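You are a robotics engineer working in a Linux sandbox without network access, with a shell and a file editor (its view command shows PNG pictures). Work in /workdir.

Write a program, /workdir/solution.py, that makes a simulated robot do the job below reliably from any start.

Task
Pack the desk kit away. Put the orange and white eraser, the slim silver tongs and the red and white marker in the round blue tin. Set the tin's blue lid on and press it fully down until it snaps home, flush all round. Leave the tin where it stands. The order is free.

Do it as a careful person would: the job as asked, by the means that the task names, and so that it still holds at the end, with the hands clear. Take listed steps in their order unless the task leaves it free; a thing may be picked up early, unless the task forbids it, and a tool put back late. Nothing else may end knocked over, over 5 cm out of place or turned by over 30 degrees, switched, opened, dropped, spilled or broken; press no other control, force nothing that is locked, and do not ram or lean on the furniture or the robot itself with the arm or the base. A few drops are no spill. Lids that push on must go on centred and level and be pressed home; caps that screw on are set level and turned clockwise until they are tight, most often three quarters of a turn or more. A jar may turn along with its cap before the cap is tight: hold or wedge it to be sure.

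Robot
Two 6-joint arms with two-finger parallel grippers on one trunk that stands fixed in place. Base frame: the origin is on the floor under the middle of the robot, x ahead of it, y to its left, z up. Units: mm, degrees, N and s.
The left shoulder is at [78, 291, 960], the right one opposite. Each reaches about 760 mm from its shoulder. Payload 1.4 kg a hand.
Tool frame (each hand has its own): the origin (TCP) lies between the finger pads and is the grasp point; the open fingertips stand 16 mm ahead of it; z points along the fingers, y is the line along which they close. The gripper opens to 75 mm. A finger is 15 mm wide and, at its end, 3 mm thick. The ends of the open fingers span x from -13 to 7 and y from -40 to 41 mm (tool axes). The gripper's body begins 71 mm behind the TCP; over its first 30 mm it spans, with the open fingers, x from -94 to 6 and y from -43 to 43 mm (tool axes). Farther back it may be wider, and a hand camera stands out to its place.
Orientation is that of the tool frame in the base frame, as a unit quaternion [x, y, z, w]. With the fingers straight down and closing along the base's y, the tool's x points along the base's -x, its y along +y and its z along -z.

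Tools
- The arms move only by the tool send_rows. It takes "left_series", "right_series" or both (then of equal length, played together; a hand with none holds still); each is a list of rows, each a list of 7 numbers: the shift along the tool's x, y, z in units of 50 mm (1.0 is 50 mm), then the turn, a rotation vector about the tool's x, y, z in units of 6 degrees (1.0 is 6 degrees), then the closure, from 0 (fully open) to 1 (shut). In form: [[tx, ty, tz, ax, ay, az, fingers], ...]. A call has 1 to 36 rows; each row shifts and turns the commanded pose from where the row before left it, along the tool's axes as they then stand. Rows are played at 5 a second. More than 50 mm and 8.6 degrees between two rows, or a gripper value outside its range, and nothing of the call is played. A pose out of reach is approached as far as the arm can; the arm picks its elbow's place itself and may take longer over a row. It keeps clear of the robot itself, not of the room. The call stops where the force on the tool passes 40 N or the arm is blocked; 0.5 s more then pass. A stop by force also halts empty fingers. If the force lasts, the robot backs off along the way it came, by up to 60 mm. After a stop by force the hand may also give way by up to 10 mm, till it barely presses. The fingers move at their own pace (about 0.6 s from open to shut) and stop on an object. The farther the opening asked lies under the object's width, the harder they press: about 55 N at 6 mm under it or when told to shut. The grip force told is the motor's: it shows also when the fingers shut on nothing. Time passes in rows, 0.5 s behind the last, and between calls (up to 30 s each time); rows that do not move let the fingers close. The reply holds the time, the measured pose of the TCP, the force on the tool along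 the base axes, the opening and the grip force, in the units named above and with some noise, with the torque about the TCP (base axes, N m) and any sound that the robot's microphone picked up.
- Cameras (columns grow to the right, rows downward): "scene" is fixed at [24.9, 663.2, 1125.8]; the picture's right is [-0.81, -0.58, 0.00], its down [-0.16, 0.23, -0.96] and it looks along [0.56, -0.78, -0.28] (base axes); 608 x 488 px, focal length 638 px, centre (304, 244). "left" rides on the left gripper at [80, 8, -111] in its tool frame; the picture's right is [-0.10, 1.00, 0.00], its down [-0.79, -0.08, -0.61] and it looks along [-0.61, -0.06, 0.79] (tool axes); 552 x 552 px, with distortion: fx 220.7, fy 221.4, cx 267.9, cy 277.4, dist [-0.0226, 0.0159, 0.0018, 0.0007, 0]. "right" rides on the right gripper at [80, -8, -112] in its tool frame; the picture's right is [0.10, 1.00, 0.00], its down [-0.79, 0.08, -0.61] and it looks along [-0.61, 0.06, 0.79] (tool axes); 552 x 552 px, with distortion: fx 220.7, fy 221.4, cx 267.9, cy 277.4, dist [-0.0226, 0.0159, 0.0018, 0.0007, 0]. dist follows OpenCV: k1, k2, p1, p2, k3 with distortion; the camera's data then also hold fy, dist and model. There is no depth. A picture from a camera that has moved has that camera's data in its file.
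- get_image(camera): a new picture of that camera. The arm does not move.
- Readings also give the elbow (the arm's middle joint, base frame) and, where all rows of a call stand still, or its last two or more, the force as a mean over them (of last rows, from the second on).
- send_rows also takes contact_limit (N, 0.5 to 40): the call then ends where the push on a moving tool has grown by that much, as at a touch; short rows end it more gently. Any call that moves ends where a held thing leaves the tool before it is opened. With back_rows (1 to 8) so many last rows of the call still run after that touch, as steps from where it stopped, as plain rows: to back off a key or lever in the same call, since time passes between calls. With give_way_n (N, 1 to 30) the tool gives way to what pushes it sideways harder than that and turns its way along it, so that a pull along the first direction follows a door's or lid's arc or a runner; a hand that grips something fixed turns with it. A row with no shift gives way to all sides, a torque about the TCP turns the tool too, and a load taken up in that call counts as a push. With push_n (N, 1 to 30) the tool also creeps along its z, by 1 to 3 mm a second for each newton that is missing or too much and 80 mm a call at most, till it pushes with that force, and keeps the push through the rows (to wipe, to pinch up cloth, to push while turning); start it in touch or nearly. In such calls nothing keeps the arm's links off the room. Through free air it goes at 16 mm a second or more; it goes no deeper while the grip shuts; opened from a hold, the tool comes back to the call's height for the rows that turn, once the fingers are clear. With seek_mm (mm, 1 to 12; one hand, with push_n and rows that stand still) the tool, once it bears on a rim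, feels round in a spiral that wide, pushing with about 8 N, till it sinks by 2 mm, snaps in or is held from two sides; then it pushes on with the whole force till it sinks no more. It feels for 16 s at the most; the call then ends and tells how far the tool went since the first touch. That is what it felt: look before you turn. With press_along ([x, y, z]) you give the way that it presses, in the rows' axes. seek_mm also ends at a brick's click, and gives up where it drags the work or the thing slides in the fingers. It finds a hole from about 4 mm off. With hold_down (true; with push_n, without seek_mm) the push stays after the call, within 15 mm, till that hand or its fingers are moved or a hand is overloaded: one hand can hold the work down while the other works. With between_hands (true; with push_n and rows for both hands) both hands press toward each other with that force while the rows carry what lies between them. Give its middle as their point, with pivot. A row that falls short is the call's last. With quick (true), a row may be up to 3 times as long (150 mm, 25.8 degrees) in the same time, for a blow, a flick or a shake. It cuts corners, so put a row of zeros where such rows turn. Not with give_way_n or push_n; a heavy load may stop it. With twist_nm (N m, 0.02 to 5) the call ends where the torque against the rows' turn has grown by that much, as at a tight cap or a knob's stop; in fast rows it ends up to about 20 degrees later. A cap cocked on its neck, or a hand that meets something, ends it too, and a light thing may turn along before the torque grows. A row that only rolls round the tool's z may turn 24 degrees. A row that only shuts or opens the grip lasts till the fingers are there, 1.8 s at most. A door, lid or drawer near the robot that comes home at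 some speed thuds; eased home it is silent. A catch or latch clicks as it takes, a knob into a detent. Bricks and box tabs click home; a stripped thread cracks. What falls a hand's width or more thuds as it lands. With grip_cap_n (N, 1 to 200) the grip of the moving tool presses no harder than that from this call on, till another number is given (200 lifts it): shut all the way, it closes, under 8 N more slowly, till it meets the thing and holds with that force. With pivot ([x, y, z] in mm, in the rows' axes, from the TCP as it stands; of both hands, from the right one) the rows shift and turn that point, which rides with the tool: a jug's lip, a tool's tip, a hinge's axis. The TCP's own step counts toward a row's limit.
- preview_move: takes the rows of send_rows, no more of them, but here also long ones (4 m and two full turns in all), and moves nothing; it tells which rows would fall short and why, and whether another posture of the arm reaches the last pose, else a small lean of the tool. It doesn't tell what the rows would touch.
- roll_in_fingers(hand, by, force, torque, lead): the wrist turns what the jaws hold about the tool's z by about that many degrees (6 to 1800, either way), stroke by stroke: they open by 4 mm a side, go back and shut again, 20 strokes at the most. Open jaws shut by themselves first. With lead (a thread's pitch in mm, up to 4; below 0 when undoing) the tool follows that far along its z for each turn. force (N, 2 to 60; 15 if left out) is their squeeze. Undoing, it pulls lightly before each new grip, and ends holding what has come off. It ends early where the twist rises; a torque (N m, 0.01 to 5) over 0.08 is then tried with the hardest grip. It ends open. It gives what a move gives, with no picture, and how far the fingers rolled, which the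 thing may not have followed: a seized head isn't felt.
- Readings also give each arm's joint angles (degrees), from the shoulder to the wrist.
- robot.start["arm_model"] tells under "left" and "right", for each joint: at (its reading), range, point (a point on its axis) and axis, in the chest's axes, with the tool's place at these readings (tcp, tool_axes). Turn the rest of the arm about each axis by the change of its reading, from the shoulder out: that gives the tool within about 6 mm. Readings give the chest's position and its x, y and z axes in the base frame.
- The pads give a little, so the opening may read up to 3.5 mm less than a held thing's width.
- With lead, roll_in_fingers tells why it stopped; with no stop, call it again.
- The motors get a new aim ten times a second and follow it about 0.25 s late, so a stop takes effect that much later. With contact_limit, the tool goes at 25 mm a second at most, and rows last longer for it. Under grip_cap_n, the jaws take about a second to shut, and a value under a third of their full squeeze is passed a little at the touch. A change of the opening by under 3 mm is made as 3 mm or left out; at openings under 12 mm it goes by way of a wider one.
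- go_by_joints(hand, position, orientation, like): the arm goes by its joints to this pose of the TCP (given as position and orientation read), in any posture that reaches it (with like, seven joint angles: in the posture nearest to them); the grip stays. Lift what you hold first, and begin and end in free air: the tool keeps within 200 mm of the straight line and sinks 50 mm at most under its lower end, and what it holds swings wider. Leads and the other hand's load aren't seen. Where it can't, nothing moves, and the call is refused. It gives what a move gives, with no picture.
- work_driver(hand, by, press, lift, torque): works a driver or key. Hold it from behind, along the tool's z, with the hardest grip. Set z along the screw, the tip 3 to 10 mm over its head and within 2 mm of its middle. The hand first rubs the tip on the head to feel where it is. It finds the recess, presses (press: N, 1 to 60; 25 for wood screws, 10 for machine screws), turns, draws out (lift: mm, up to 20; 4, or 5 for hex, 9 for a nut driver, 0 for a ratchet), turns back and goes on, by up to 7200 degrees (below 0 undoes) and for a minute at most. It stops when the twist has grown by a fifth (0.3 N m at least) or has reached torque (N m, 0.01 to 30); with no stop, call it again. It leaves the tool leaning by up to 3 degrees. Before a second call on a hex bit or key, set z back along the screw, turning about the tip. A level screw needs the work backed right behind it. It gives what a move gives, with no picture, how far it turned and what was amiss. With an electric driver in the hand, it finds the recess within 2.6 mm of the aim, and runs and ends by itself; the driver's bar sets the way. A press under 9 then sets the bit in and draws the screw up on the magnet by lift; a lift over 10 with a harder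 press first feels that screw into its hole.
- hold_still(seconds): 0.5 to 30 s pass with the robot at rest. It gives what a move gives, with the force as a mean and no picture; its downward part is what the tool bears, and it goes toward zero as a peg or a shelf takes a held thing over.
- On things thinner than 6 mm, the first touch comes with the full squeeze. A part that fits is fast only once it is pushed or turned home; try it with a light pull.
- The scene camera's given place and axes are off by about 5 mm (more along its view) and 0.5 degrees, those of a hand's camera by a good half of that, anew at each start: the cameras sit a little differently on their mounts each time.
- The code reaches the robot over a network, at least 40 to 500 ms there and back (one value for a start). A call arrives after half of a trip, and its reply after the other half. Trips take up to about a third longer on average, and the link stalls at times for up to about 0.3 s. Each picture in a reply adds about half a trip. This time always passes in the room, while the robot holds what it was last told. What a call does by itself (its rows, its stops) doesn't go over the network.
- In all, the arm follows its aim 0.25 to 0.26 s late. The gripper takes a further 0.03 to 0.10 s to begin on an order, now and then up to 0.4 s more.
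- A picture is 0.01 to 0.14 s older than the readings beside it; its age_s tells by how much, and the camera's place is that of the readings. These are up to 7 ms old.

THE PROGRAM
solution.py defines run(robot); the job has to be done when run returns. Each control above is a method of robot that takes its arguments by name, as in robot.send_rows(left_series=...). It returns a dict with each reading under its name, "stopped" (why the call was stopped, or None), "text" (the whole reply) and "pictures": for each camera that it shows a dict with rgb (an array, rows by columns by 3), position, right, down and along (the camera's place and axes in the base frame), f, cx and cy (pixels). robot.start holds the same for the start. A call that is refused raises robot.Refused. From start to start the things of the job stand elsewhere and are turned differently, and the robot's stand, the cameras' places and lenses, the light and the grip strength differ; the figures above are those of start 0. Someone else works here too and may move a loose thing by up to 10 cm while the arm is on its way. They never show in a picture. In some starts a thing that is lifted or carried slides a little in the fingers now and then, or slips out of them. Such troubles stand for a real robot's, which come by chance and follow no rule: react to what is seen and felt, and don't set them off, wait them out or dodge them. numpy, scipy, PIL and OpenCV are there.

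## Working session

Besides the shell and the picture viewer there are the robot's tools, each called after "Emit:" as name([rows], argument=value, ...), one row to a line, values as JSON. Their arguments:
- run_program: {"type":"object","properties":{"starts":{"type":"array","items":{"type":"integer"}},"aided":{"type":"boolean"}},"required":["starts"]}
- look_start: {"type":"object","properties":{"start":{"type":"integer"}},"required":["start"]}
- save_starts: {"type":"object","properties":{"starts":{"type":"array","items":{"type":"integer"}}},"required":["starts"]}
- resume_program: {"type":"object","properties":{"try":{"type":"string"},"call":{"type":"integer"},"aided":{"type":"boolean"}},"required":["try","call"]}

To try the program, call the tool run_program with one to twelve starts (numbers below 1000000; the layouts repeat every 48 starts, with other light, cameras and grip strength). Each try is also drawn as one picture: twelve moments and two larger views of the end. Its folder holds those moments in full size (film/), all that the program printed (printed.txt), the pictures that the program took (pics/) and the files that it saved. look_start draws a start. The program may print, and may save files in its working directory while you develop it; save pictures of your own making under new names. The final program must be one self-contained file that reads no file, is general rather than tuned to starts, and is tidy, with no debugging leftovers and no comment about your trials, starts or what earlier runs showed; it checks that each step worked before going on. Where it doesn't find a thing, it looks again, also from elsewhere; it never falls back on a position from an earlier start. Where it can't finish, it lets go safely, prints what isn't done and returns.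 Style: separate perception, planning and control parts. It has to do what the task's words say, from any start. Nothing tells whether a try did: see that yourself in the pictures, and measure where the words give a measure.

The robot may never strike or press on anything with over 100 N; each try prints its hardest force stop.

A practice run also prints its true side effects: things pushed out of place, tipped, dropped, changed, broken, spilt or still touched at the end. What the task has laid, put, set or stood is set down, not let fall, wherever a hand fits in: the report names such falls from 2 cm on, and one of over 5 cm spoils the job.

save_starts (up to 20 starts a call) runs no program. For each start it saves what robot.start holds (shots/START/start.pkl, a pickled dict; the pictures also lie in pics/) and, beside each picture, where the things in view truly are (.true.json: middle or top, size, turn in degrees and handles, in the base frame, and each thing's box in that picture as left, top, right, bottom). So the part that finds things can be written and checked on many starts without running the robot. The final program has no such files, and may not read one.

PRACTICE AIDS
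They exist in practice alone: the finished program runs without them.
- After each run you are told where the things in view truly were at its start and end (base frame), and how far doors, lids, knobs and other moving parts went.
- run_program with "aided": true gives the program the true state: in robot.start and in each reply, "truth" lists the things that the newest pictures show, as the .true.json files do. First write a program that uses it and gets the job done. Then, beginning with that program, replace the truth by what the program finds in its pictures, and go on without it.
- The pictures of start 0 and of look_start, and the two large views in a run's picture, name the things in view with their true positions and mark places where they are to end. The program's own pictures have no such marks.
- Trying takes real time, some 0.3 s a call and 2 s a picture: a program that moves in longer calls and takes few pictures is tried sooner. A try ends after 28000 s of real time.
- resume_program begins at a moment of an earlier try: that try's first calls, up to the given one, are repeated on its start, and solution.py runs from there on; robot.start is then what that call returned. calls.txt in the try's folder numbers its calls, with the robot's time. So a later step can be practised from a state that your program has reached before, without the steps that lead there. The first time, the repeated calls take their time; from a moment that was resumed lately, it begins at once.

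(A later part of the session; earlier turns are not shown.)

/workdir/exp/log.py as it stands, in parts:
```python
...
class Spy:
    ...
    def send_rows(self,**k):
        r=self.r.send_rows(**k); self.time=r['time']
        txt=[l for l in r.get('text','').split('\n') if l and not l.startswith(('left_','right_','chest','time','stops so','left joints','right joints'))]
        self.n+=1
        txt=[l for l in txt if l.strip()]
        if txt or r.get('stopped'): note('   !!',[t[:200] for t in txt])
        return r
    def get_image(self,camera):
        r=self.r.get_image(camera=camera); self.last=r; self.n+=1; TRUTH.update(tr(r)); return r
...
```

View /workdir/pics/ends067.png

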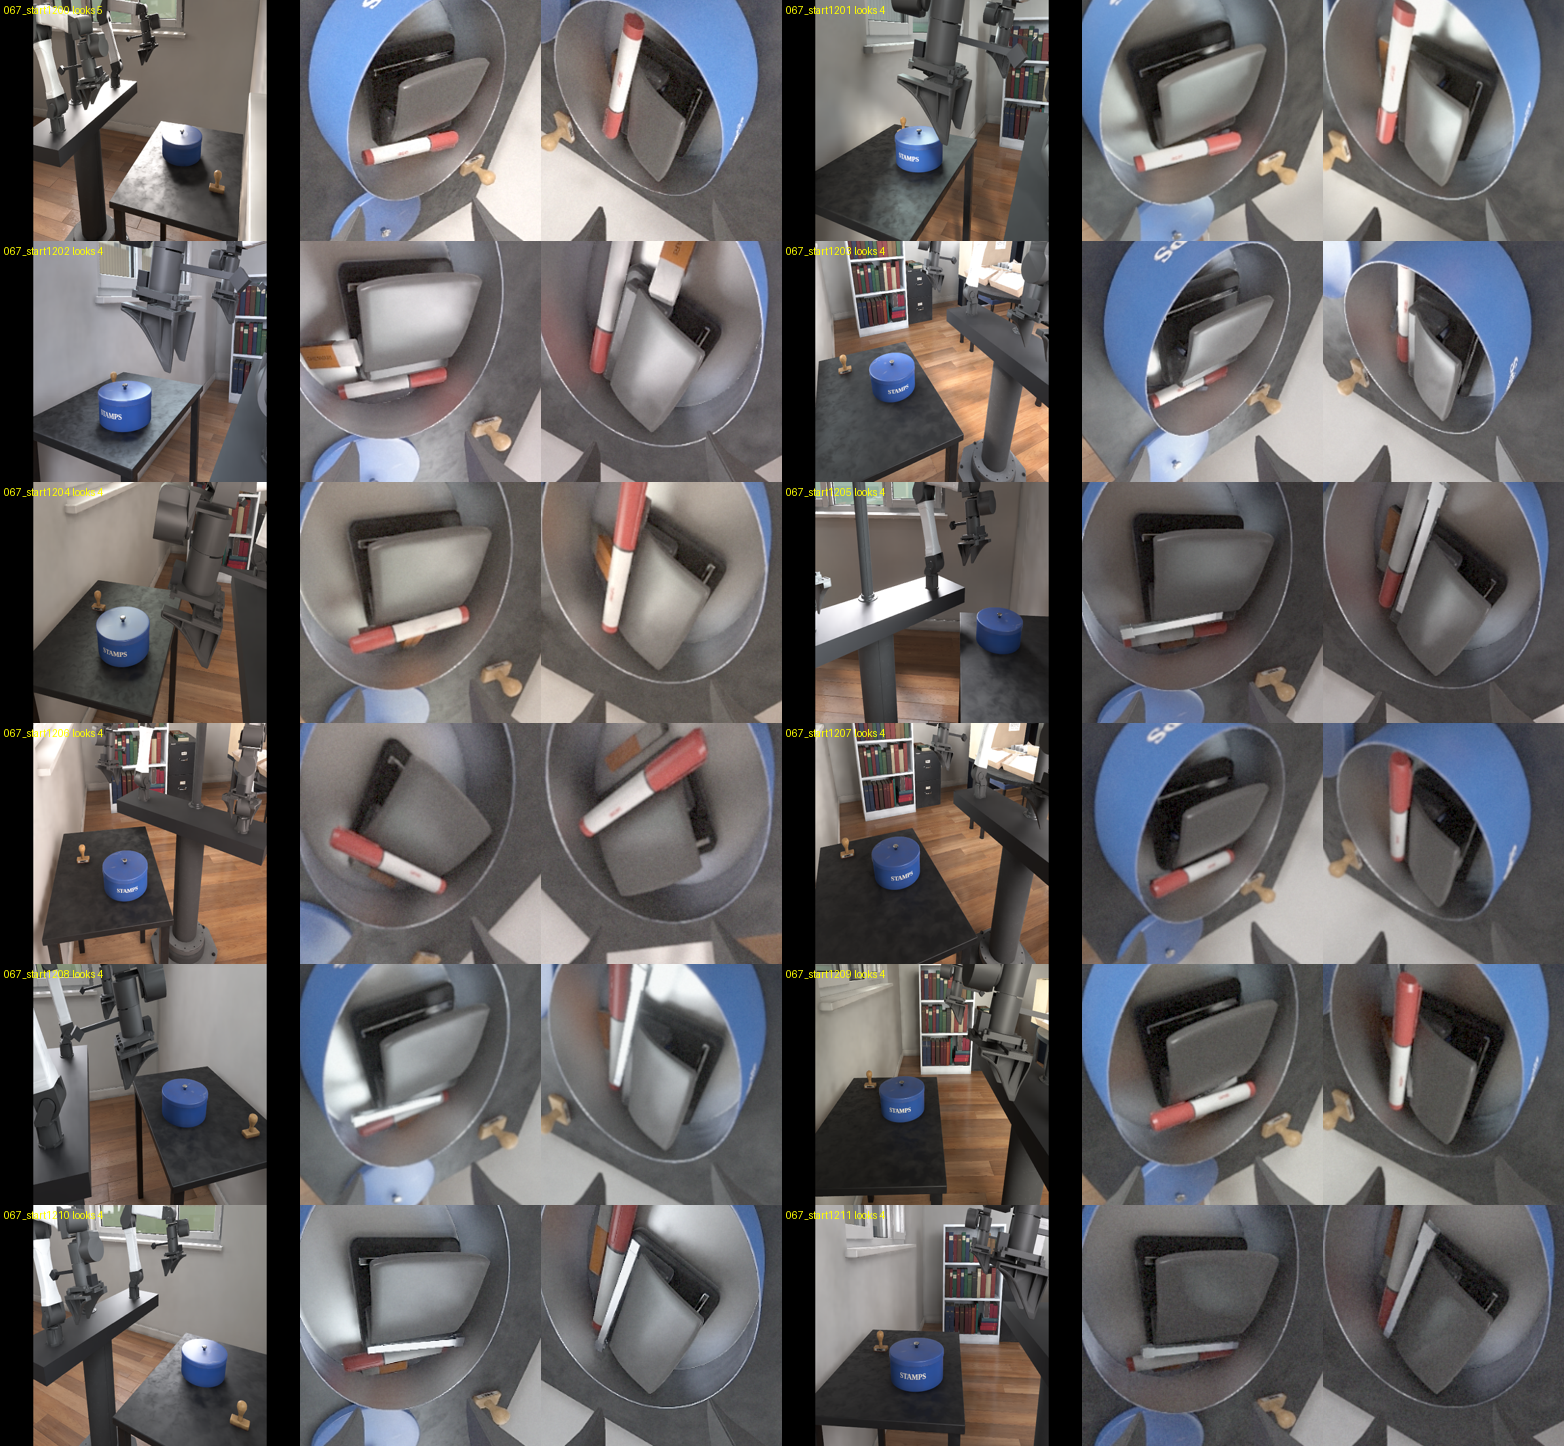

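Emit:
run_program(starts=[1212,1213,1214,1215,1216,1217,1218,1219,1220,1221,1222,1223])

```text
start 1212: the program ran to its end; ended at 485 s after 236 calls; force stops 0; side effects: none; picture: runs/068_start1212/film.png
truly, at the start (base frame, mm): eraser middle [426.0, 2.0, 731.0], turned 174.0 degrees; stamp tin middle [570.0, 67.0, 767.0], turned 180.0 degrees; stamp tongs middle [412.0, 174.0, 726.0], turned -9.0 degrees; marker pen middle [562.0, 280.0, 734.0], turned -173.0 degrees; lid middle [520.0, -173.0, 742.0], turned 180.0 degrees; stamp tongs leg middle [410.0, 164.0, 731.0], turned to -0.0 degrees (shut 0.0, open 4.0); hole punch lever middle [590.0, 77.0, 787.0], turned to -0.0 degrees (shut 0.0, open 16.0); hole punch middle [590.0, 67.0, 748.0], turned 180.0 degrees
truly, at the end (base frame, mm): stamp tin middle [570.0, 67.0, 767.0], turned 180.0 degrees; lid middle [571.0, 67.0, 814.0], turned -159.0 degrees
truly, parts that move: stamp tongs leg turns from 0 (shut) to 4 (open) degrees: -0 at the start, -0 to 4 on the way, -0 at the end; hole punch lever turns from 0 (shut) to 16 (open) degrees: -0 at the start, -0 to -0 on the way, -0 at the end
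eraser: it slipped out of the fingers
Done: the three things are in the tin and its lid is home.

start 1213: the program ran to its end; ended at 476 s after 206 calls; force stops 0; side effects: eraser was let fall 2 cm into its place; picture: runs/068_start1213/film.png
truly, at the start (base frame, mm): eraser middle [434.0, 45.0, 731.0], turned -104.0 degrees; stamp tin middle [570.0, 68.0, 767.0], turned 180.0 degrees; stamp tongs middle [439.0, 170.0, 726.0], turned -14.0 degrees; marker pen middle [606.0, 227.0, 734.0], turned 16.0 degrees; lid middle [520.0, -172.0, 742.0], turned 180.0 degrees; stamp tongs leg middle [437.0, 160.0, 731.0], turned to -0.0 degrees (shut 0.0, open 4.0); hole punch lever middle [590.0, 78.0, 787.0], turned to -0.0 degrees (shut 0.0, open 16.0); hole punch middle [590.0, 68.0, 748.0], turned 180.0 degrees
truly, at the end (base frame, mm): stamp tin middle [570.0, 68.0, 767.0], turned 180.0 degrees; lid middle [570.0, 68.0, 814.0], turned -158.0 degrees
truly, parts that move: stamp tongs leg turns from 0 (shut) to 4 (open) degrees: -0 at the start, -0 to 2 on the way, -0 at the end; hole punch lever turns from 0 (shut) to 16 (open) degrees: -0 at the start, -0 to -0 on the way, -0 at the end
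Done: the three things are in the tin and its lid is home.

start 1214: the program ran to its end; ended at 470 s after 236 calls; force stops 0; side effects: none; picture: runs/068_start1214/film.png
truly, at the start (base frame, mm): eraser middle [426.0, -74.0, 731.0], turned 129.0 degrees; stamp tin middle [570.0, -44.0, 767.0], turned 180.0 degrees; stamp tongs middle [546.0, 200.0, 726.0], turned 102.0 degrees; marker pen middle [533.0, 127.0, 734.0], turned -150.0 degrees; lid middle [520.0, -284.0, 742.0], turned 180.0 degrees; hole punch lever middle [590.0, -34.0, 787.0], turned to -0.0 degrees (shut 0.0, open 16.0); hole punch middle [590.0, -44.0, 748.0], turned 180.0 degrees; stamp tongs leg middle [556.0, 202.0, 731.0], turned to -0.0 degrees (shut 0.0, open 4.0)
truly, at the end (base frame, mm): eraser middle [574.0, -110.0, 754.0], turned 90.0 degrees; stamp tin middle [570.0, -44.0, 767.0], turned -180.0 degrees; stamp tongs middle [575.0, -79.0, 768.0], turned 91.0 degrees; marker pen middle [574.0, -80.0, 782.0], turned 177.0 degrees; lid middle [570.0, -44.0, 813.0], turned -156.0 degrees
truly, parts that move: hole punch lever turns from 0 (shut) to 16 (open) degrees: -0 at the start, -0 to -0 on the way, -0 at the end; stamp tongs leg turns from 0 (shut) to 4 (open) degrees: -0 at the start, -0 to 1.9 on the way, 0.4 at the end
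lid: it slipped out of the fingers
Done: the three things are in the tin and its lid is home.

start 1215: the program ran to its end; ended at 440 s after 206 calls; force stops 0; side effects: none; picture: runs/068_start1215/film.png
truly, at the start (base frame, mm): eraser middle [432.0, -91.0, 731.0], turned -104.0 degrees; stamp tin middle [570.0, -34.0, 767.0], turned 180.0 degrees; stamp tongs middle [428.0, 87.0, 726.0], turned 153.0 degrees; marker pen middle [567.0, 221.0, 734.0], turned 54.0 degrees; lid middle [520.0, -274.0, 742.0], turned 180.0 degrees; stamp tongs leg middle [433.0, 96.0, 731.0], turned to -0.0 degrees (shut 0.0, open 4.0); hole punch lever middle [590.0, -24.0, 787.0], turned to -0.0 degrees (shut 0.0, open 16.0); hole punch middle [590.0, -34.0, 748.0], turned 180.0 degrees
truly, at the end (base frame, mm): eraser middle [561.0, -99.0, 756.0], turned 72.0 degrees; stamp tin middle [570.0, -34.0, 767.0], turned 180.0 degrees; marker pen middle [576.0, -63.0, 783.0], turned -6.0 degrees; lid middle [570.0, -34.0, 813.0], turned -155.0 degrees
truly, parts that move: stamp tongs leg turns from 0 (shut) to 4 (open) degrees: -0 at the start, -0 to 1.2 on the way, 0.2 at the end; hole punch lever turns from 0 (shut) to 16 (open) degrees: -0 at the start, -0 to -0 on the way, -0 at the end
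Done: the three things are in the tin and its lid is home.

start 1216: the program ran to its end; ended at 422 s after 212 calls; force stops 0; side effects: none; picture: runs/068_start1216/film.png
truly, at the start (base frame, mm): eraser middle [435.0, -32.0, 731.0], turned -72.0 degrees; stamp tin middle [570.0, -15.0, 767.0], turned 180.0 degrees; stamp tongs middle [418.0, 156.0, 726.0], turned 171.0 degrees; marker pen middle [559.0, 248.0, 734.0], turned 160.0 degrees; lid middle [520.0, -255.0, 742.0], turned 180.0 degrees; stamp tongs leg middle [420.0, 166.0, 731.0], turned to -0.0 degrees (shut 0.0, open 4.0); hole punch lever middle [590.0, -5.0, 787.0], turned to -0.0 degrees (shut 0.0, open 16.0); hole punch middle [590.0, -15.0, 748.0], turned 180.0 degrees
truly, at the end (base frame, mm): eraser middle [563.0, -81.0, 754.0], turned -90.0 degrees; stamp tin middle [570.0, -15.0, 767.0], turned 180.0 degrees; stamp tongs middle [584.0, -50.0, 768.0], turned -90.0 degrees; marker pen middle [577.0, -46.0, 781.0], turned 168.0 degrees; lid middle [570.0, -15.0, 814.0], turned -156.0 degrees
truly, parts that move: stamp tongs leg turns from 0 (shut) to 4 (open) degrees: -0 at the start, -0 to 4 on the way, 0.4 at the end; hole punch lever turns from 0 (shut) to 16 (open) degrees: -0 at the start, -0 to -0 on the way, -0 at the end
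Done: the three things are in the tin and its lid is home.

start 1217: the program ran to its end; ended at 382 s after 196 calls; force stops 0; side effects: none; picture: runs/068_start1217/film.png
truly, at the start (base frame, mm): eraser middle [464.0, 36.0, 731.0], turned -117.0 degrees; stamp tin middle [626.0, 0.0, 767.0], turned 180.0 degrees; stamp tongs middle [484.0, 226.0, 726.0], turned 10.0 degrees; marker pen middle [573.0, 272.0, 734.0], turned -172.0 degrees; lid middle [576.0, -240.0, 742.0], turned 180.0 degrees; stamp tongs leg middle [486.0, 216.0, 731.0], turned to -0.0 degrees (shut 0.0, open 4.0); hole punch lever middle [646.0, 10.0, 787.0], turned to -0.0 degrees (shut 0.0, open 16.0); hole punch middle [646.0, 0.0, 748.0], turned 180.0 degrees
truly, at the end (base frame, mm): eraser middle [629.0, -77.0, 735.0], turned -178.0 degrees; stamp tin middle [626.0, 0.0, 767.0], turned 180.0 degrees; stamp tongs middle [619.0, -59.0, 730.0], turned 90.0 degrees; marker pen middle [628.0, -58.0, 753.0], turned -178.0 degrees; lid middle [626.0, 0.0, 814.0], turned -159.0 degrees
truly, parts that move: stamp tongs leg turns from 0 (shut) to 4 (open) degrees: -0 at the start, -0 to 2.2 on the way, -0 at the end; hole punch lever turns from 0 (shut) to 16 (open) degrees: -0 at the start, -0 to -0 on the way, -0 at the end
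Done: the three things are in the tin and its lid is home.

start 1218: the program ran to its end; ended at 399 s after 213 calls; force stops 0; side effects: none; picture: runs/068_start1218/film.png
truly, at the start (base frame, mm): eraser middle [433.0, -28.0, 731.0], turned -108.0 degrees; stamp tin middle [570.0, -80.0, 767.0], turned 180.0 degrees; stamp tongs middle [501.0, 198.0, 726.0], turned -99.0 degrees; marker pen middle [660.0, 214.0, 734.0], turned 133.0 degrees; lid middle [520.0, -320.0, 742.0], turned 180.0 degrees; stamp tongs leg middle [491.0, 199.0, 731.0], turned to -0.0 degrees (shut 0.0, open 4.0); hole punch lever middle [590.0, -70.0, 787.0], turned to -0.0 degrees (shut 0.0, open 16.0); hole punch middle [590.0, -80.0, 748.0], turned 180.0 degrees
truly, at the end (base frame, mm): eraser middle [568.0, -148.0, 735.0], turned 172.0 degrees; stamp tin middle [570.0, -80.0, 767.0], turned 180.0 degrees; stamp tongs middle [559.0, -137.0, 745.0], turned -79.0 degrees; marker pen middle [564.0, -125.0, 775.0], turned -176.0 degrees; lid middle [570.0, -80.0, 813.0], turned -154.0 degrees; stamp tongs leg middle [548.0, -140.0, 745.0], turned to -0.0 degrees (shut 0.0, open 4.0)
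truly, parts that move: stamp tongs leg turns from 0 (shut) to 4 (open) degrees: -0 at the start, -0 to 4 on the way, -0 at the end; hole punch lever turns from 0 (shut) to 16 (open) degrees: -0 at the start, -0 to -0 on the way, -0 at the end
Done: the three things are in the tin and its lid is home.

start 1219: the program ran to its end; ended at 684 s after 338 calls; force stops 0; side effects: none; picture: runs/068_start1219/film.png
truly, at the start (base frame, mm): eraser middle [485.0, -105.0, 731.0], turned 129.0 degrees; stamp tin middle [626.0, -50.0, 767.0], turned 180.0 degrees; stamp tongs middle [456.0, 45.0, 726.0], turned -104.0 degrees; marker pen middle [519.0, 214.0, 734.0], turned 151.0 degrees; lid middle [576.0, -290.0, 742.0], turned 180.0 degrees; stamp tongs leg middle [446.0, 47.0, 731.0], turned to -0.0 degrees (shut 0.0, open 4.0); hole punch lever middle [646.0, -40.0, 787.0], turned to -0.0 degrees (shut 0.0, open 16.0); hole punch middle [646.0, -50.0, 748.0], turned 180.0 degrees
truly, at the end (base frame, mm): eraser middle [567.0, -81.0, 755.0], turned 37.0 degrees; stamp tin middle [626.0, -50.0, 767.0], turned 180.0 degrees; marker pen middle [623.0, -108.0, 751.0], turned 175.0 degrees; lid middle [626.0, -50.0, 814.0], turned -158.0 degrees
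truly, parts that move: stamp tongs leg turns from 0 (shut) to 4 (open) degrees: -0 at the start, -0 to 0.3 on the way, 0 at the end; hole punch lever turns from 0 (shut) to 16 (open) degrees: -0 at the start, -0 to -0 on the way, -0 at the end
eraser: it slipped out of the fingers
tongs: it does not show in the tin
tongs: it went into the tin and shows nowhere else, so it is taken to lie hidden there
lid: it slipped out of the fingers
Done: the three things are in the tin and its lid is home.

start 1220: the program ran to its end; ended at 428 s after 223 calls; force stops 0; side effects: none; picture: runs/068_start1220/film.png
truly, at the start (base frame, mm): eraser middle [528.0, 48.0, 731.0], turned -85.0 degrees; stamp tin middle [656.0, 50.0, 767.0], turned 180.0 degrees; stamp tongs middle [530.0, 224.0, 726.0], turned -179.0 degrees; marker pen middle [730.0, 244.0, 734.0], turned 115.0 degrees; lid middle [606.0, -190.0, 742.0], turned 180.0 degrees; stamp tongs leg middle [530.0, 234.0, 731.0], turned to -0.0 degrees (shut 0.0, open 4.0); hole punch lever middle [676.0, 60.0, 787.0], turned to -0.0 degrees (shut 0.0, open 16.0)
truly, at the end (base frame, mm): stamp tin middle [656.0, 50.0, 767.0], turned 180.0 degrees; lid middle [656.0, 50.0, 814.0], turned -161.0 degrees
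truly, parts that move: stamp tongs leg turns from 0 (shut) to 4 (open) degrees: -0 at the start, -0 to 4 on the way, 0.4 at the end; hole punch lever turns from 0 (shut) to 16 (open) degrees: -0 at the start, -0 to -0 on the way, -0 at the end
Done: the three things are in the tin and its lid is home.

start 1221: the program ran to its end; ended at 465 s after 207 calls; force stops 0; side effects: none; picture: runs/068_start1221/film.png
truly, at the start (base frame, mm): eraser middle [462.0, -41.0, 731.0], turned -100.0 degrees; stamp tin middle [620.0, -3.0, 767.0], turned 180.0 degrees; stamp tongs middle [546.0, 217.0, 726.0], turned 142.0 degrees; marker pen middle [701.0, 266.0, 734.0], turned 33.0 degrees; lid middle [570.0, -243.0, 742.0], turned 180.0 degrees; hole punch lever middle [640.0, 7.0, 787.0], turned to -0.0 degrees (shut 0.0, open 16.0); stamp tongs leg middle [552.0, 225.0, 731.0], turned to -0.0 degrees (shut 0.0, open 4.0); hole punch middle [640.0, -3.0, 748.0], turned 180.0 degrees
truly, at the end (base frame, mm): eraser middle [643.0, -72.0, 735.0], turned -172.0 degrees; stamp tin middle [620.0, -3.0, 767.0], turned -180.0 degrees; stamp tongs middle [615.0, -45.0, 768.0], turned 90.0 degrees; marker pen middle [622.0, -47.0, 782.0], turned 0.0 degrees; lid middle [620.0, -3.0, 814.0], turned -159.0 degrees
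truly, parts that move: hole punch lever turns from 0 (shut) to 16 (open) degrees: -0 at the start, -0 to -0 on the way, -0 at the end; stamp tongs leg turns from 0 (shut) to 4 (open) degrees: -0 at the start, -0 to 1.8 on the way, 0.5 at the end
Done: the three things are in the tin and its lid is home.

start 1222: the program ran to its end; ended at 440 s after 205 calls; force stops 0; side effects: none; picture: runs/068_start1222/film.png
truly, at the start (base frame, mm): eraser middle [423.0, -85.0, 731.0], turned 179.0 degrees; stamp tin middle [570.0, 4.0, 767.0], turned 180.0 degrees; stamp tongs middle [423.0, 173.0, 726.0], turned 9.0 degrees; marker pen middle [596.0, 194.0, 734.0], turned 53.0 degrees; lid middle [520.0, -236.0, 742.0], turned -180.0 degrees; stamp tongs leg middle [425.0, 163.0, 731.0], turned to -0.0 degrees (shut 0.0, open 4.0); hole punch lever middle [590.0, 14.0, 787.0], turned to -0.0 degrees (shut 0.0, open 16.0); hole punch middle [590.0, 4.0, 748.0], turned 180.0 degrees
truly, at the end (base frame, mm): stamp tin middle [571.0, 3.0, 767.0], turned -179.0 degrees; lid middle [571.0, 3.0, 814.0], turned -158.0 degrees
truly, parts that move: stamp tongs leg turns from 0 (shut) to 4 (open) degrees: -0 at the start, -0 to 4 on the way, -0 at the end; hole punch lever turns from 0 (shut) to 16 (open) degrees: -0 at the start, -0 to -0 on the way, -0 at the end
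Done: the three things are in the tin and its lid is home.

start 1223: the program ran to its end; ended at 408 s after 218 calls; force stops 0; side effects: none; picture: runs/068_start1223/film.png
truly, at the start (base frame, mm): eraser middle [466.0, -12.0, 731.0], turned 5.0 degrees; stamp tin middle [611.0, 0.0, 767.0], turned 180.0 degrees; stamp tongs middle [466.0, 200.0, 726.0], turned 127.0 degrees; marker pen middle [583.0, 185.0, 734.0], turned 23.0 degrees; lid middle [561.0, -240.0, 742.0], turned 180.0 degrees; stamp tongs leg middle [474.0, 206.0, 731.0], turned to -0.0 degrees (shut 0.0, open 4.0); hole punch lever middle [631.0, 10.0, 787.0], turned to -0.0 degrees (shut 0.0, open 16.0)
truly, at the end (base frame, mm): stamp tin middle [611.0, 0.0, 767.0], turned -180.0 degrees; lid middle [611.0, 0.0, 813.0], turned -158.0 degrees
truly, parts that move: stamp tongs leg turns from 0 (shut) to 4 (open) degrees: -0 at the start, -0 to 1.2 on the way, 0.5 at the end; hole punch lever turns from 0 (shut) to 16 (open) degrees: -0 at the start, -0 to -0 on the way, -0 at the end
Done: the three things are in the tin and its lid is home.
```

```bash
cd /workdir && python3 dev/ends.py '068*' pics/ends068.png; cat dev/ends.py | head -40; grep -n get_image runs/068_start1219/calls.txt | awk -F'[: ]' '{printf "%s@%s ",$2,$3}'; echo; ls runs/068_start1219/pics | grep png | tr '\n' ' '
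```

```text
"""Montage per try: the last scene moment, and the last look into the open tin by the left hand."""
import sys,glob,json,re
import numpy as np
from PIL import Image,ImageDraw
sys.path.insert(0,'/workdir')
import importlib.util
spec=importlib.util.spec_from_file_location('S','/workdir/final_v2.py'); S=importlib.util.module_from_spec(spec); sys.modules['S']=S; spec.loader.exec_module(S)
pat,out=sys.argv[1:3]
tiles=[]
for d in sorted(glob.glob('/workdir/runs/'+pat)):
    end=Image.open(sorted(glob.glob(d+'/film/*.png'))[-1]).convert('RGB')
    end=end.resize((300,241))
    lefts=sorted(glob.glob(d+'/pics/*_left.json'))
    J=[json.load(open(f)) for f in lefts]
    P=np.array([j['position'] for j in J])
    ref=11   # first look into the tin follows 8 tin views and 3 table views
    k=[i for i in range(1,len(P)-1) if np.linalg.norm(P[i]-P[ref+1])<14 and np.linalg.norm(P[i+1]-P[ref+2])<14]
    i=k[-1] if k else len(P)-2
    row=[end]
    for f in lefts[i:i+2]:
        im=Image.open(f[:-4]+'png').convert('RGB').crop((150,40,400,290))
        a=np.asarray(im).astype(float); a=255*(a/255)**.6
        row.append(Image.fromarray(a.astype(np.uint8)).resize((241,241)))
    t=Image.new('RGB',(782,241))
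    for x,m in zip((0,300,541),row): t.paste(m,(x,0))
    ImageDraw.Draw(t).text((4,4),d.split('/')[-1]+f' looks {len(k)}',fill=(255,255,0))
    tiles.append(t)
o=Image.new('RGB',(782*2,241*((len(tiles)+1)//2)))
for i,t in enumerate(tiles): o.paste(t,(782*(i%2),241*(i//2)))
o.save(out)
5@7.3 8@12.7 11@16.7 14@21.3 17@24.3 20@27.9 23@31.8 26@36.0 29@44.0 32@46.8 35@50.8 40@60.9 43@66.7 46@70.3 49@74.7 52@77.8 55@81.4 58@85.4 61@89.8 64@96.8 67@101.1 72@124.0 75@129.0 81@166.8 84@173.4 87@176.9 91@207.3 107@238.4 110@243.3 115@255.9 118@259.2 122@289.9 144@337.0 147@342.1 151@355.0 170@391.7 173@396.8 176@404.4 179@409.6 184@422.2 187@425.6 192@435.5 195@438.2 198@442.0 203@452.4 206@456.9 211@470.4 214@474.1 217@480.0 220@482.7 223@486.5 228@496.7 231@501.0 236@514.5 239@518.1 243@529.9 265@568.6 268@573.6 274@587.8 286@607.0 289@609.9 292@612.8 296@621.9 330@668.6 333@671.6 336@674.6 
000_left.png 000_right.png 000_scene.png 006_left.png 010_left.png 013_left.png 017_left.png 021_left.png 024_left.png 028_left.png 032_left.png 036_left.png 039_left.png 043_left.png 050_right.png 054_right.png 057_right.png 061_right.png 064_right.png 068_right.png 071_right.png 075_right.png 079_right.png 083_right.png 090_left.png 093_left.png 101_right.png 104_right.png 108_right.png 113_right.png 131_left.png 135_left.png 141_right.png 144_right.png 149_right.png 173_left.png 177_left.png 181_left.png 202_left.png 205_left.png 209_left.png 212_left.png 217_right.png 221_right.png 226_left.png 229_left.png 232_left.png 238_right.png 241_right.png 246_left.png 249_left.png 253_left.png 256_left.png 259_left.png 264_right.png 267_right.png 273_left.png 276_left.png 280_left.png 304_left.png 307_left.png 313_right.png 326_right.png 329_right.png 332_right.png 336_right.png 372_right.png 375_right.png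 378_right.png 
```

View /workdir/pics/ends068.png

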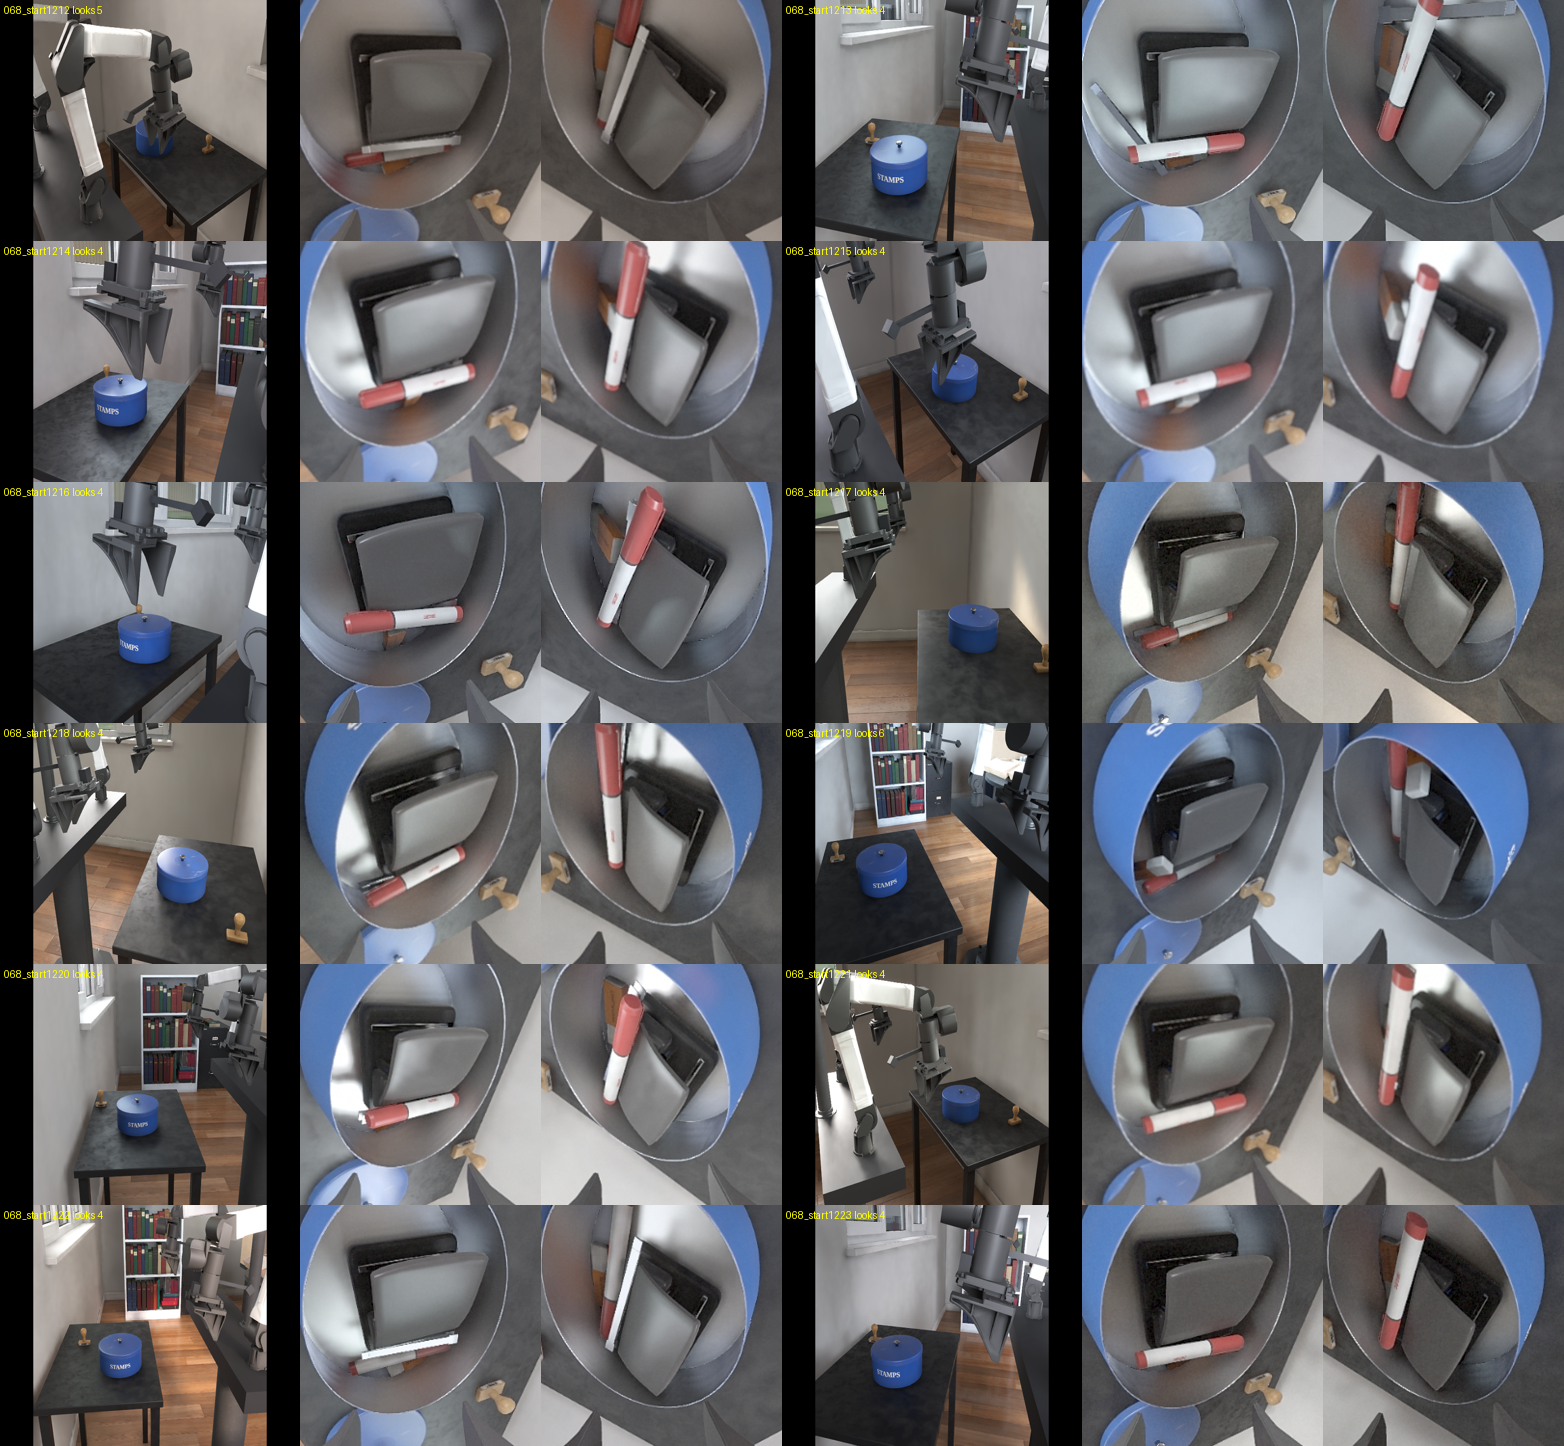

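```bash
cd /workdir && python3 - <<'E'
from PIL import Image, ImageDraw
import numpy as np
d='runs/068_start1219/pics/'
names=['173_left','202_left','304_left','177_left','205_left','307_left']
W=380
m=Image.new('RGB',(3*W,2*W))
for i,n in enumerate(names):
    im=Image.open(d+n+'.png').convert('RGB').crop((170,50,390,270))
    a=255*(np.asarray(im)/255.)**.5
    im=Image.fromarray(a.astype(np.uint8)).resize((W,W),Image.LANCZOS)
    ImageDraw.Draw(im).text((4,4),n,fill='yellow')
    m.paste(im,((i%3)*W,(i//3)*W))
m.save('pics/m1219.png')
E
```

```text
(no output)
```

View /workdir/pics/m1219.png

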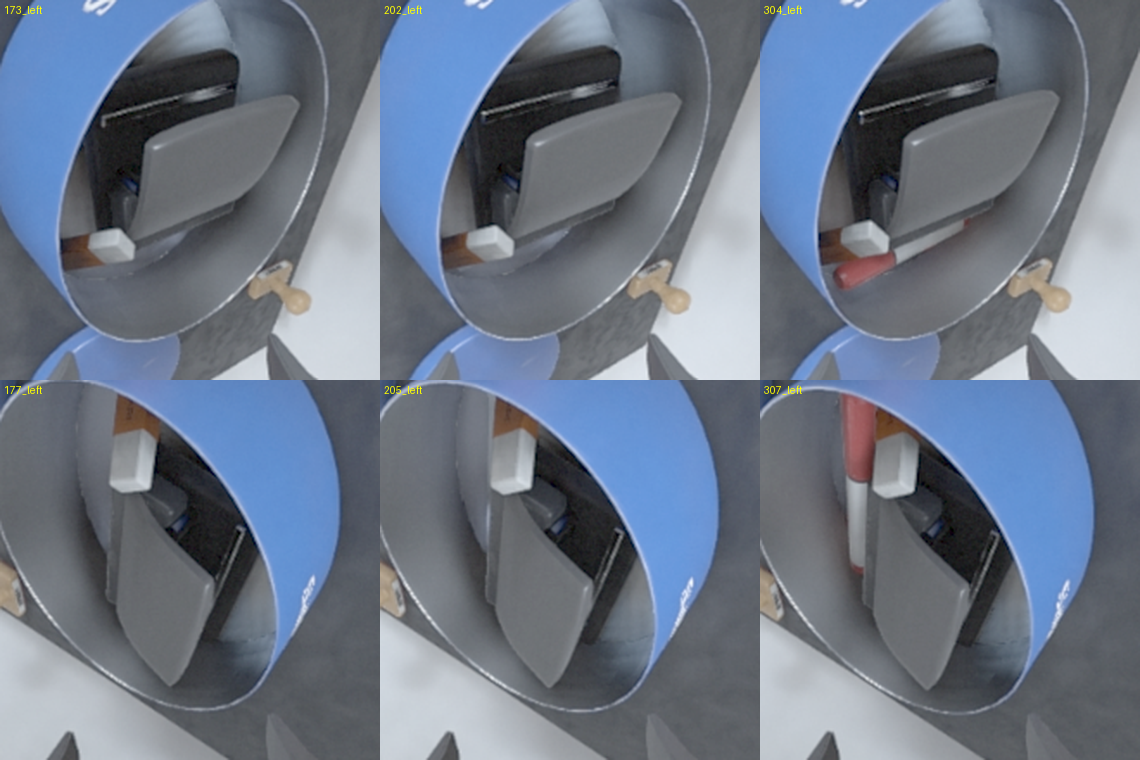

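```bash
cd /workdir && cmp solution.py runs/068_start1223/solution.py && cmp solution.py runs/067_start1200/solution.py && echo same && sed -n 1,32p solution.py && grep -n "open(\|pickle\|truth\|note(\|tag(\|check_\(held\|lying\|inside\|lid\)\|print(" solution.py; grep -n -i "#.*\(start\|trial\|run \|earlier\|tried\)" solution.py; python3 - <<'E'
import ast,re,collections
s=open('/workdir/solution.py').read(); t=ast.parse(s)
words=collections.Counter(re.findall(r'[A-Za-z_][A-Za-z_0-9]*',s))
names=[n.name for n in ast.walk(t) if isinstance(n,(ast.FunctionDef,ast.ClassDef))]
names+=[x.id for n in t.body if isinstance(n,ast.Assign) for tg in n.targets for x in ast.walk(tg) if isinstance(x,ast.Name)]
names+=[(a.asname or a.name) for n in t.body if isinstance(n,(ast.Import,ast.ImportFrom)) for a in n.names]
print('unused:',[n for n in names if words[n]<2 and not n.startswith('__')])
E
```

```text
same
"""Packs the eraser, the tongs and the marker into the blue tin and presses its lid home.

Units are mm, degrees, N and s. Poses are 4 x 4 matrices in the base frame.
The file has five parts: geometry, perception, planning, control and the job itself.
"""
import copy
from contextlib import suppress
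from dataclasses import dataclass, replace
from functools import lru_cache

import cv2
import numpy as np
from scipy.ndimage import map_coordinates
from scipy.optimize import least_squares, minimize
from scipy.spatial.transform import Rotation

# ======================================================================================
# Geometry: frames, cameras and the arm
# ======================================================================================

UP = np.array([0., 0., 1.])
TIN_RADIUS, TIN_HEIGHT = 98., 85.
RIM_RADIUS = 97.8                       # of the bright line along the tin's top edge
LID_RADIUS = 101.
CAMERA_IN_TOOL = np.array([80., 0., -111.])


def norm(v):
    return np.linalg.norm(v, axis=-1)


def unit(v):
855:def recheck_lid(camera, desk, lid):
1753:            print(f'{kind.name}: it went into the tin and shows nowhere else, so it is taken to lie hidden there')
1889:            seen = recheck_lid(self.hover(hand, goal, opening), desk, lid)
1974:                print(f'{name}: {trouble}')
1997:    print('Not done: ' + '; '.join(undone) if undone else 'Done: the three things are in the tin and its lid is home.')
unused: []
```

```bash
cd /workdir && sed -n 160,171p runs/068_start1219/calls.txt | tr '\n' ';'; cat > solution.py <<'E'
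def run(robot):
    for step in range(6):
        r=robot.get_image(camera='left')
        seen=[t for t in r.get('truth',[]) if t['name']=='stamp tongs']
        print(step,r['left_position'],seen)
        if seen: return
        robot.send_rows(left_series=[[0,0,-.2,0,0,1.2,0]]*3+[[0]*7])
E
```

```text
160 375.2 s send_rows;161 376.2 s send_rows;162 378.2 s send_rows;163 379.8 s send_rows;164 381.2 s send_rows;165 382.2 s send_rows;166 385.6 s send_rows;167 387.5 s send_rows;168 390.6 s send_rows;169 391.5 s send_rows;170 391.7 s get_image;171 395.6 s send_rows;
```

Emit:
resume_program(try="068_start1219", call=167, aided=true)

```text
start 1219: the program crashed; ended at 388 s after 1 calls; force stops 0; side effects: none; picture: runs/069_start1219/film.png
truly, at the start (base frame, mm): eraser middle [485.0, -105.0, 731.0], turned 129.0 degrees; stamp tin middle [626.0, -50.0, 767.0], turned 180.0 degrees; stamp tongs middle [456.0, 45.0, 726.0], turned -104.0 degrees; marker pen middle [519.0, 214.0, 734.0], turned 151.0 degrees; lid middle [576.0, -290.0, 742.0], turned 180.0 degrees; stamp tongs leg middle [446.0, 47.0, 731.0], turned to -0.0 degrees (shut 0.0, open 4.0); hole punch lever middle [646.0, -40.0, 787.0], turned to -0.0 degrees (shut 0.0, open 16.0); hole punch middle [646.0, -50.0, 748.0], turned 180.0 degrees
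truly, at the end (base frame, mm): eraser middle [569.0, -86.0, 755.0], turned 37.0 degrees; stamp tin middle [626.0, -50.0, 767.0], turned 180.0 degrees; stamp tongs middle [626.0, -112.0, 734.0], turned 88.0 degrees; marker pen middle [519.0, 214.0, 734.0], turned 151.0 degrees; lid middle [576.0, -290.0, 742.0], turned 180.0 degrees; hole punch lever middle [646.0, -40.0, 787.0], turned to -0.0 degrees (shut 0.0, open 16.0); hole punch middle [646.0, -50.0, 748.0], turned 180.0 degrees; stamp tongs leg middle [615.0, -111.0, 730.0], turned to 0.0 degrees (shut 0.0, open 4.0); rubber stamp middle [826.0, -250.0, 764.0], turned 180.0 degrees
truly, parts that move: stamp tongs leg turns from 0 (shut) to 4 (open) degrees: -0 at the start, -0 to 0.3 on the way, 0 at the end; hole punch lever turns from 0 (shut) to 16 (open) degrees: -0 at the start, -0 to -0 on the way, -0 at the end
Traceback (most recent call last):
  File "solution.py", line 5, in run
    print(step,r['left_position'],seen)
               ~^^^^^^^^^^^^^^^^^
KeyError: 'left_position'
```

```bash
cd /workdir && cp final_v4.py solution.py && cmp solution.py runs/068_start1223/solution.py && echo restored
```

```text
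restored
```

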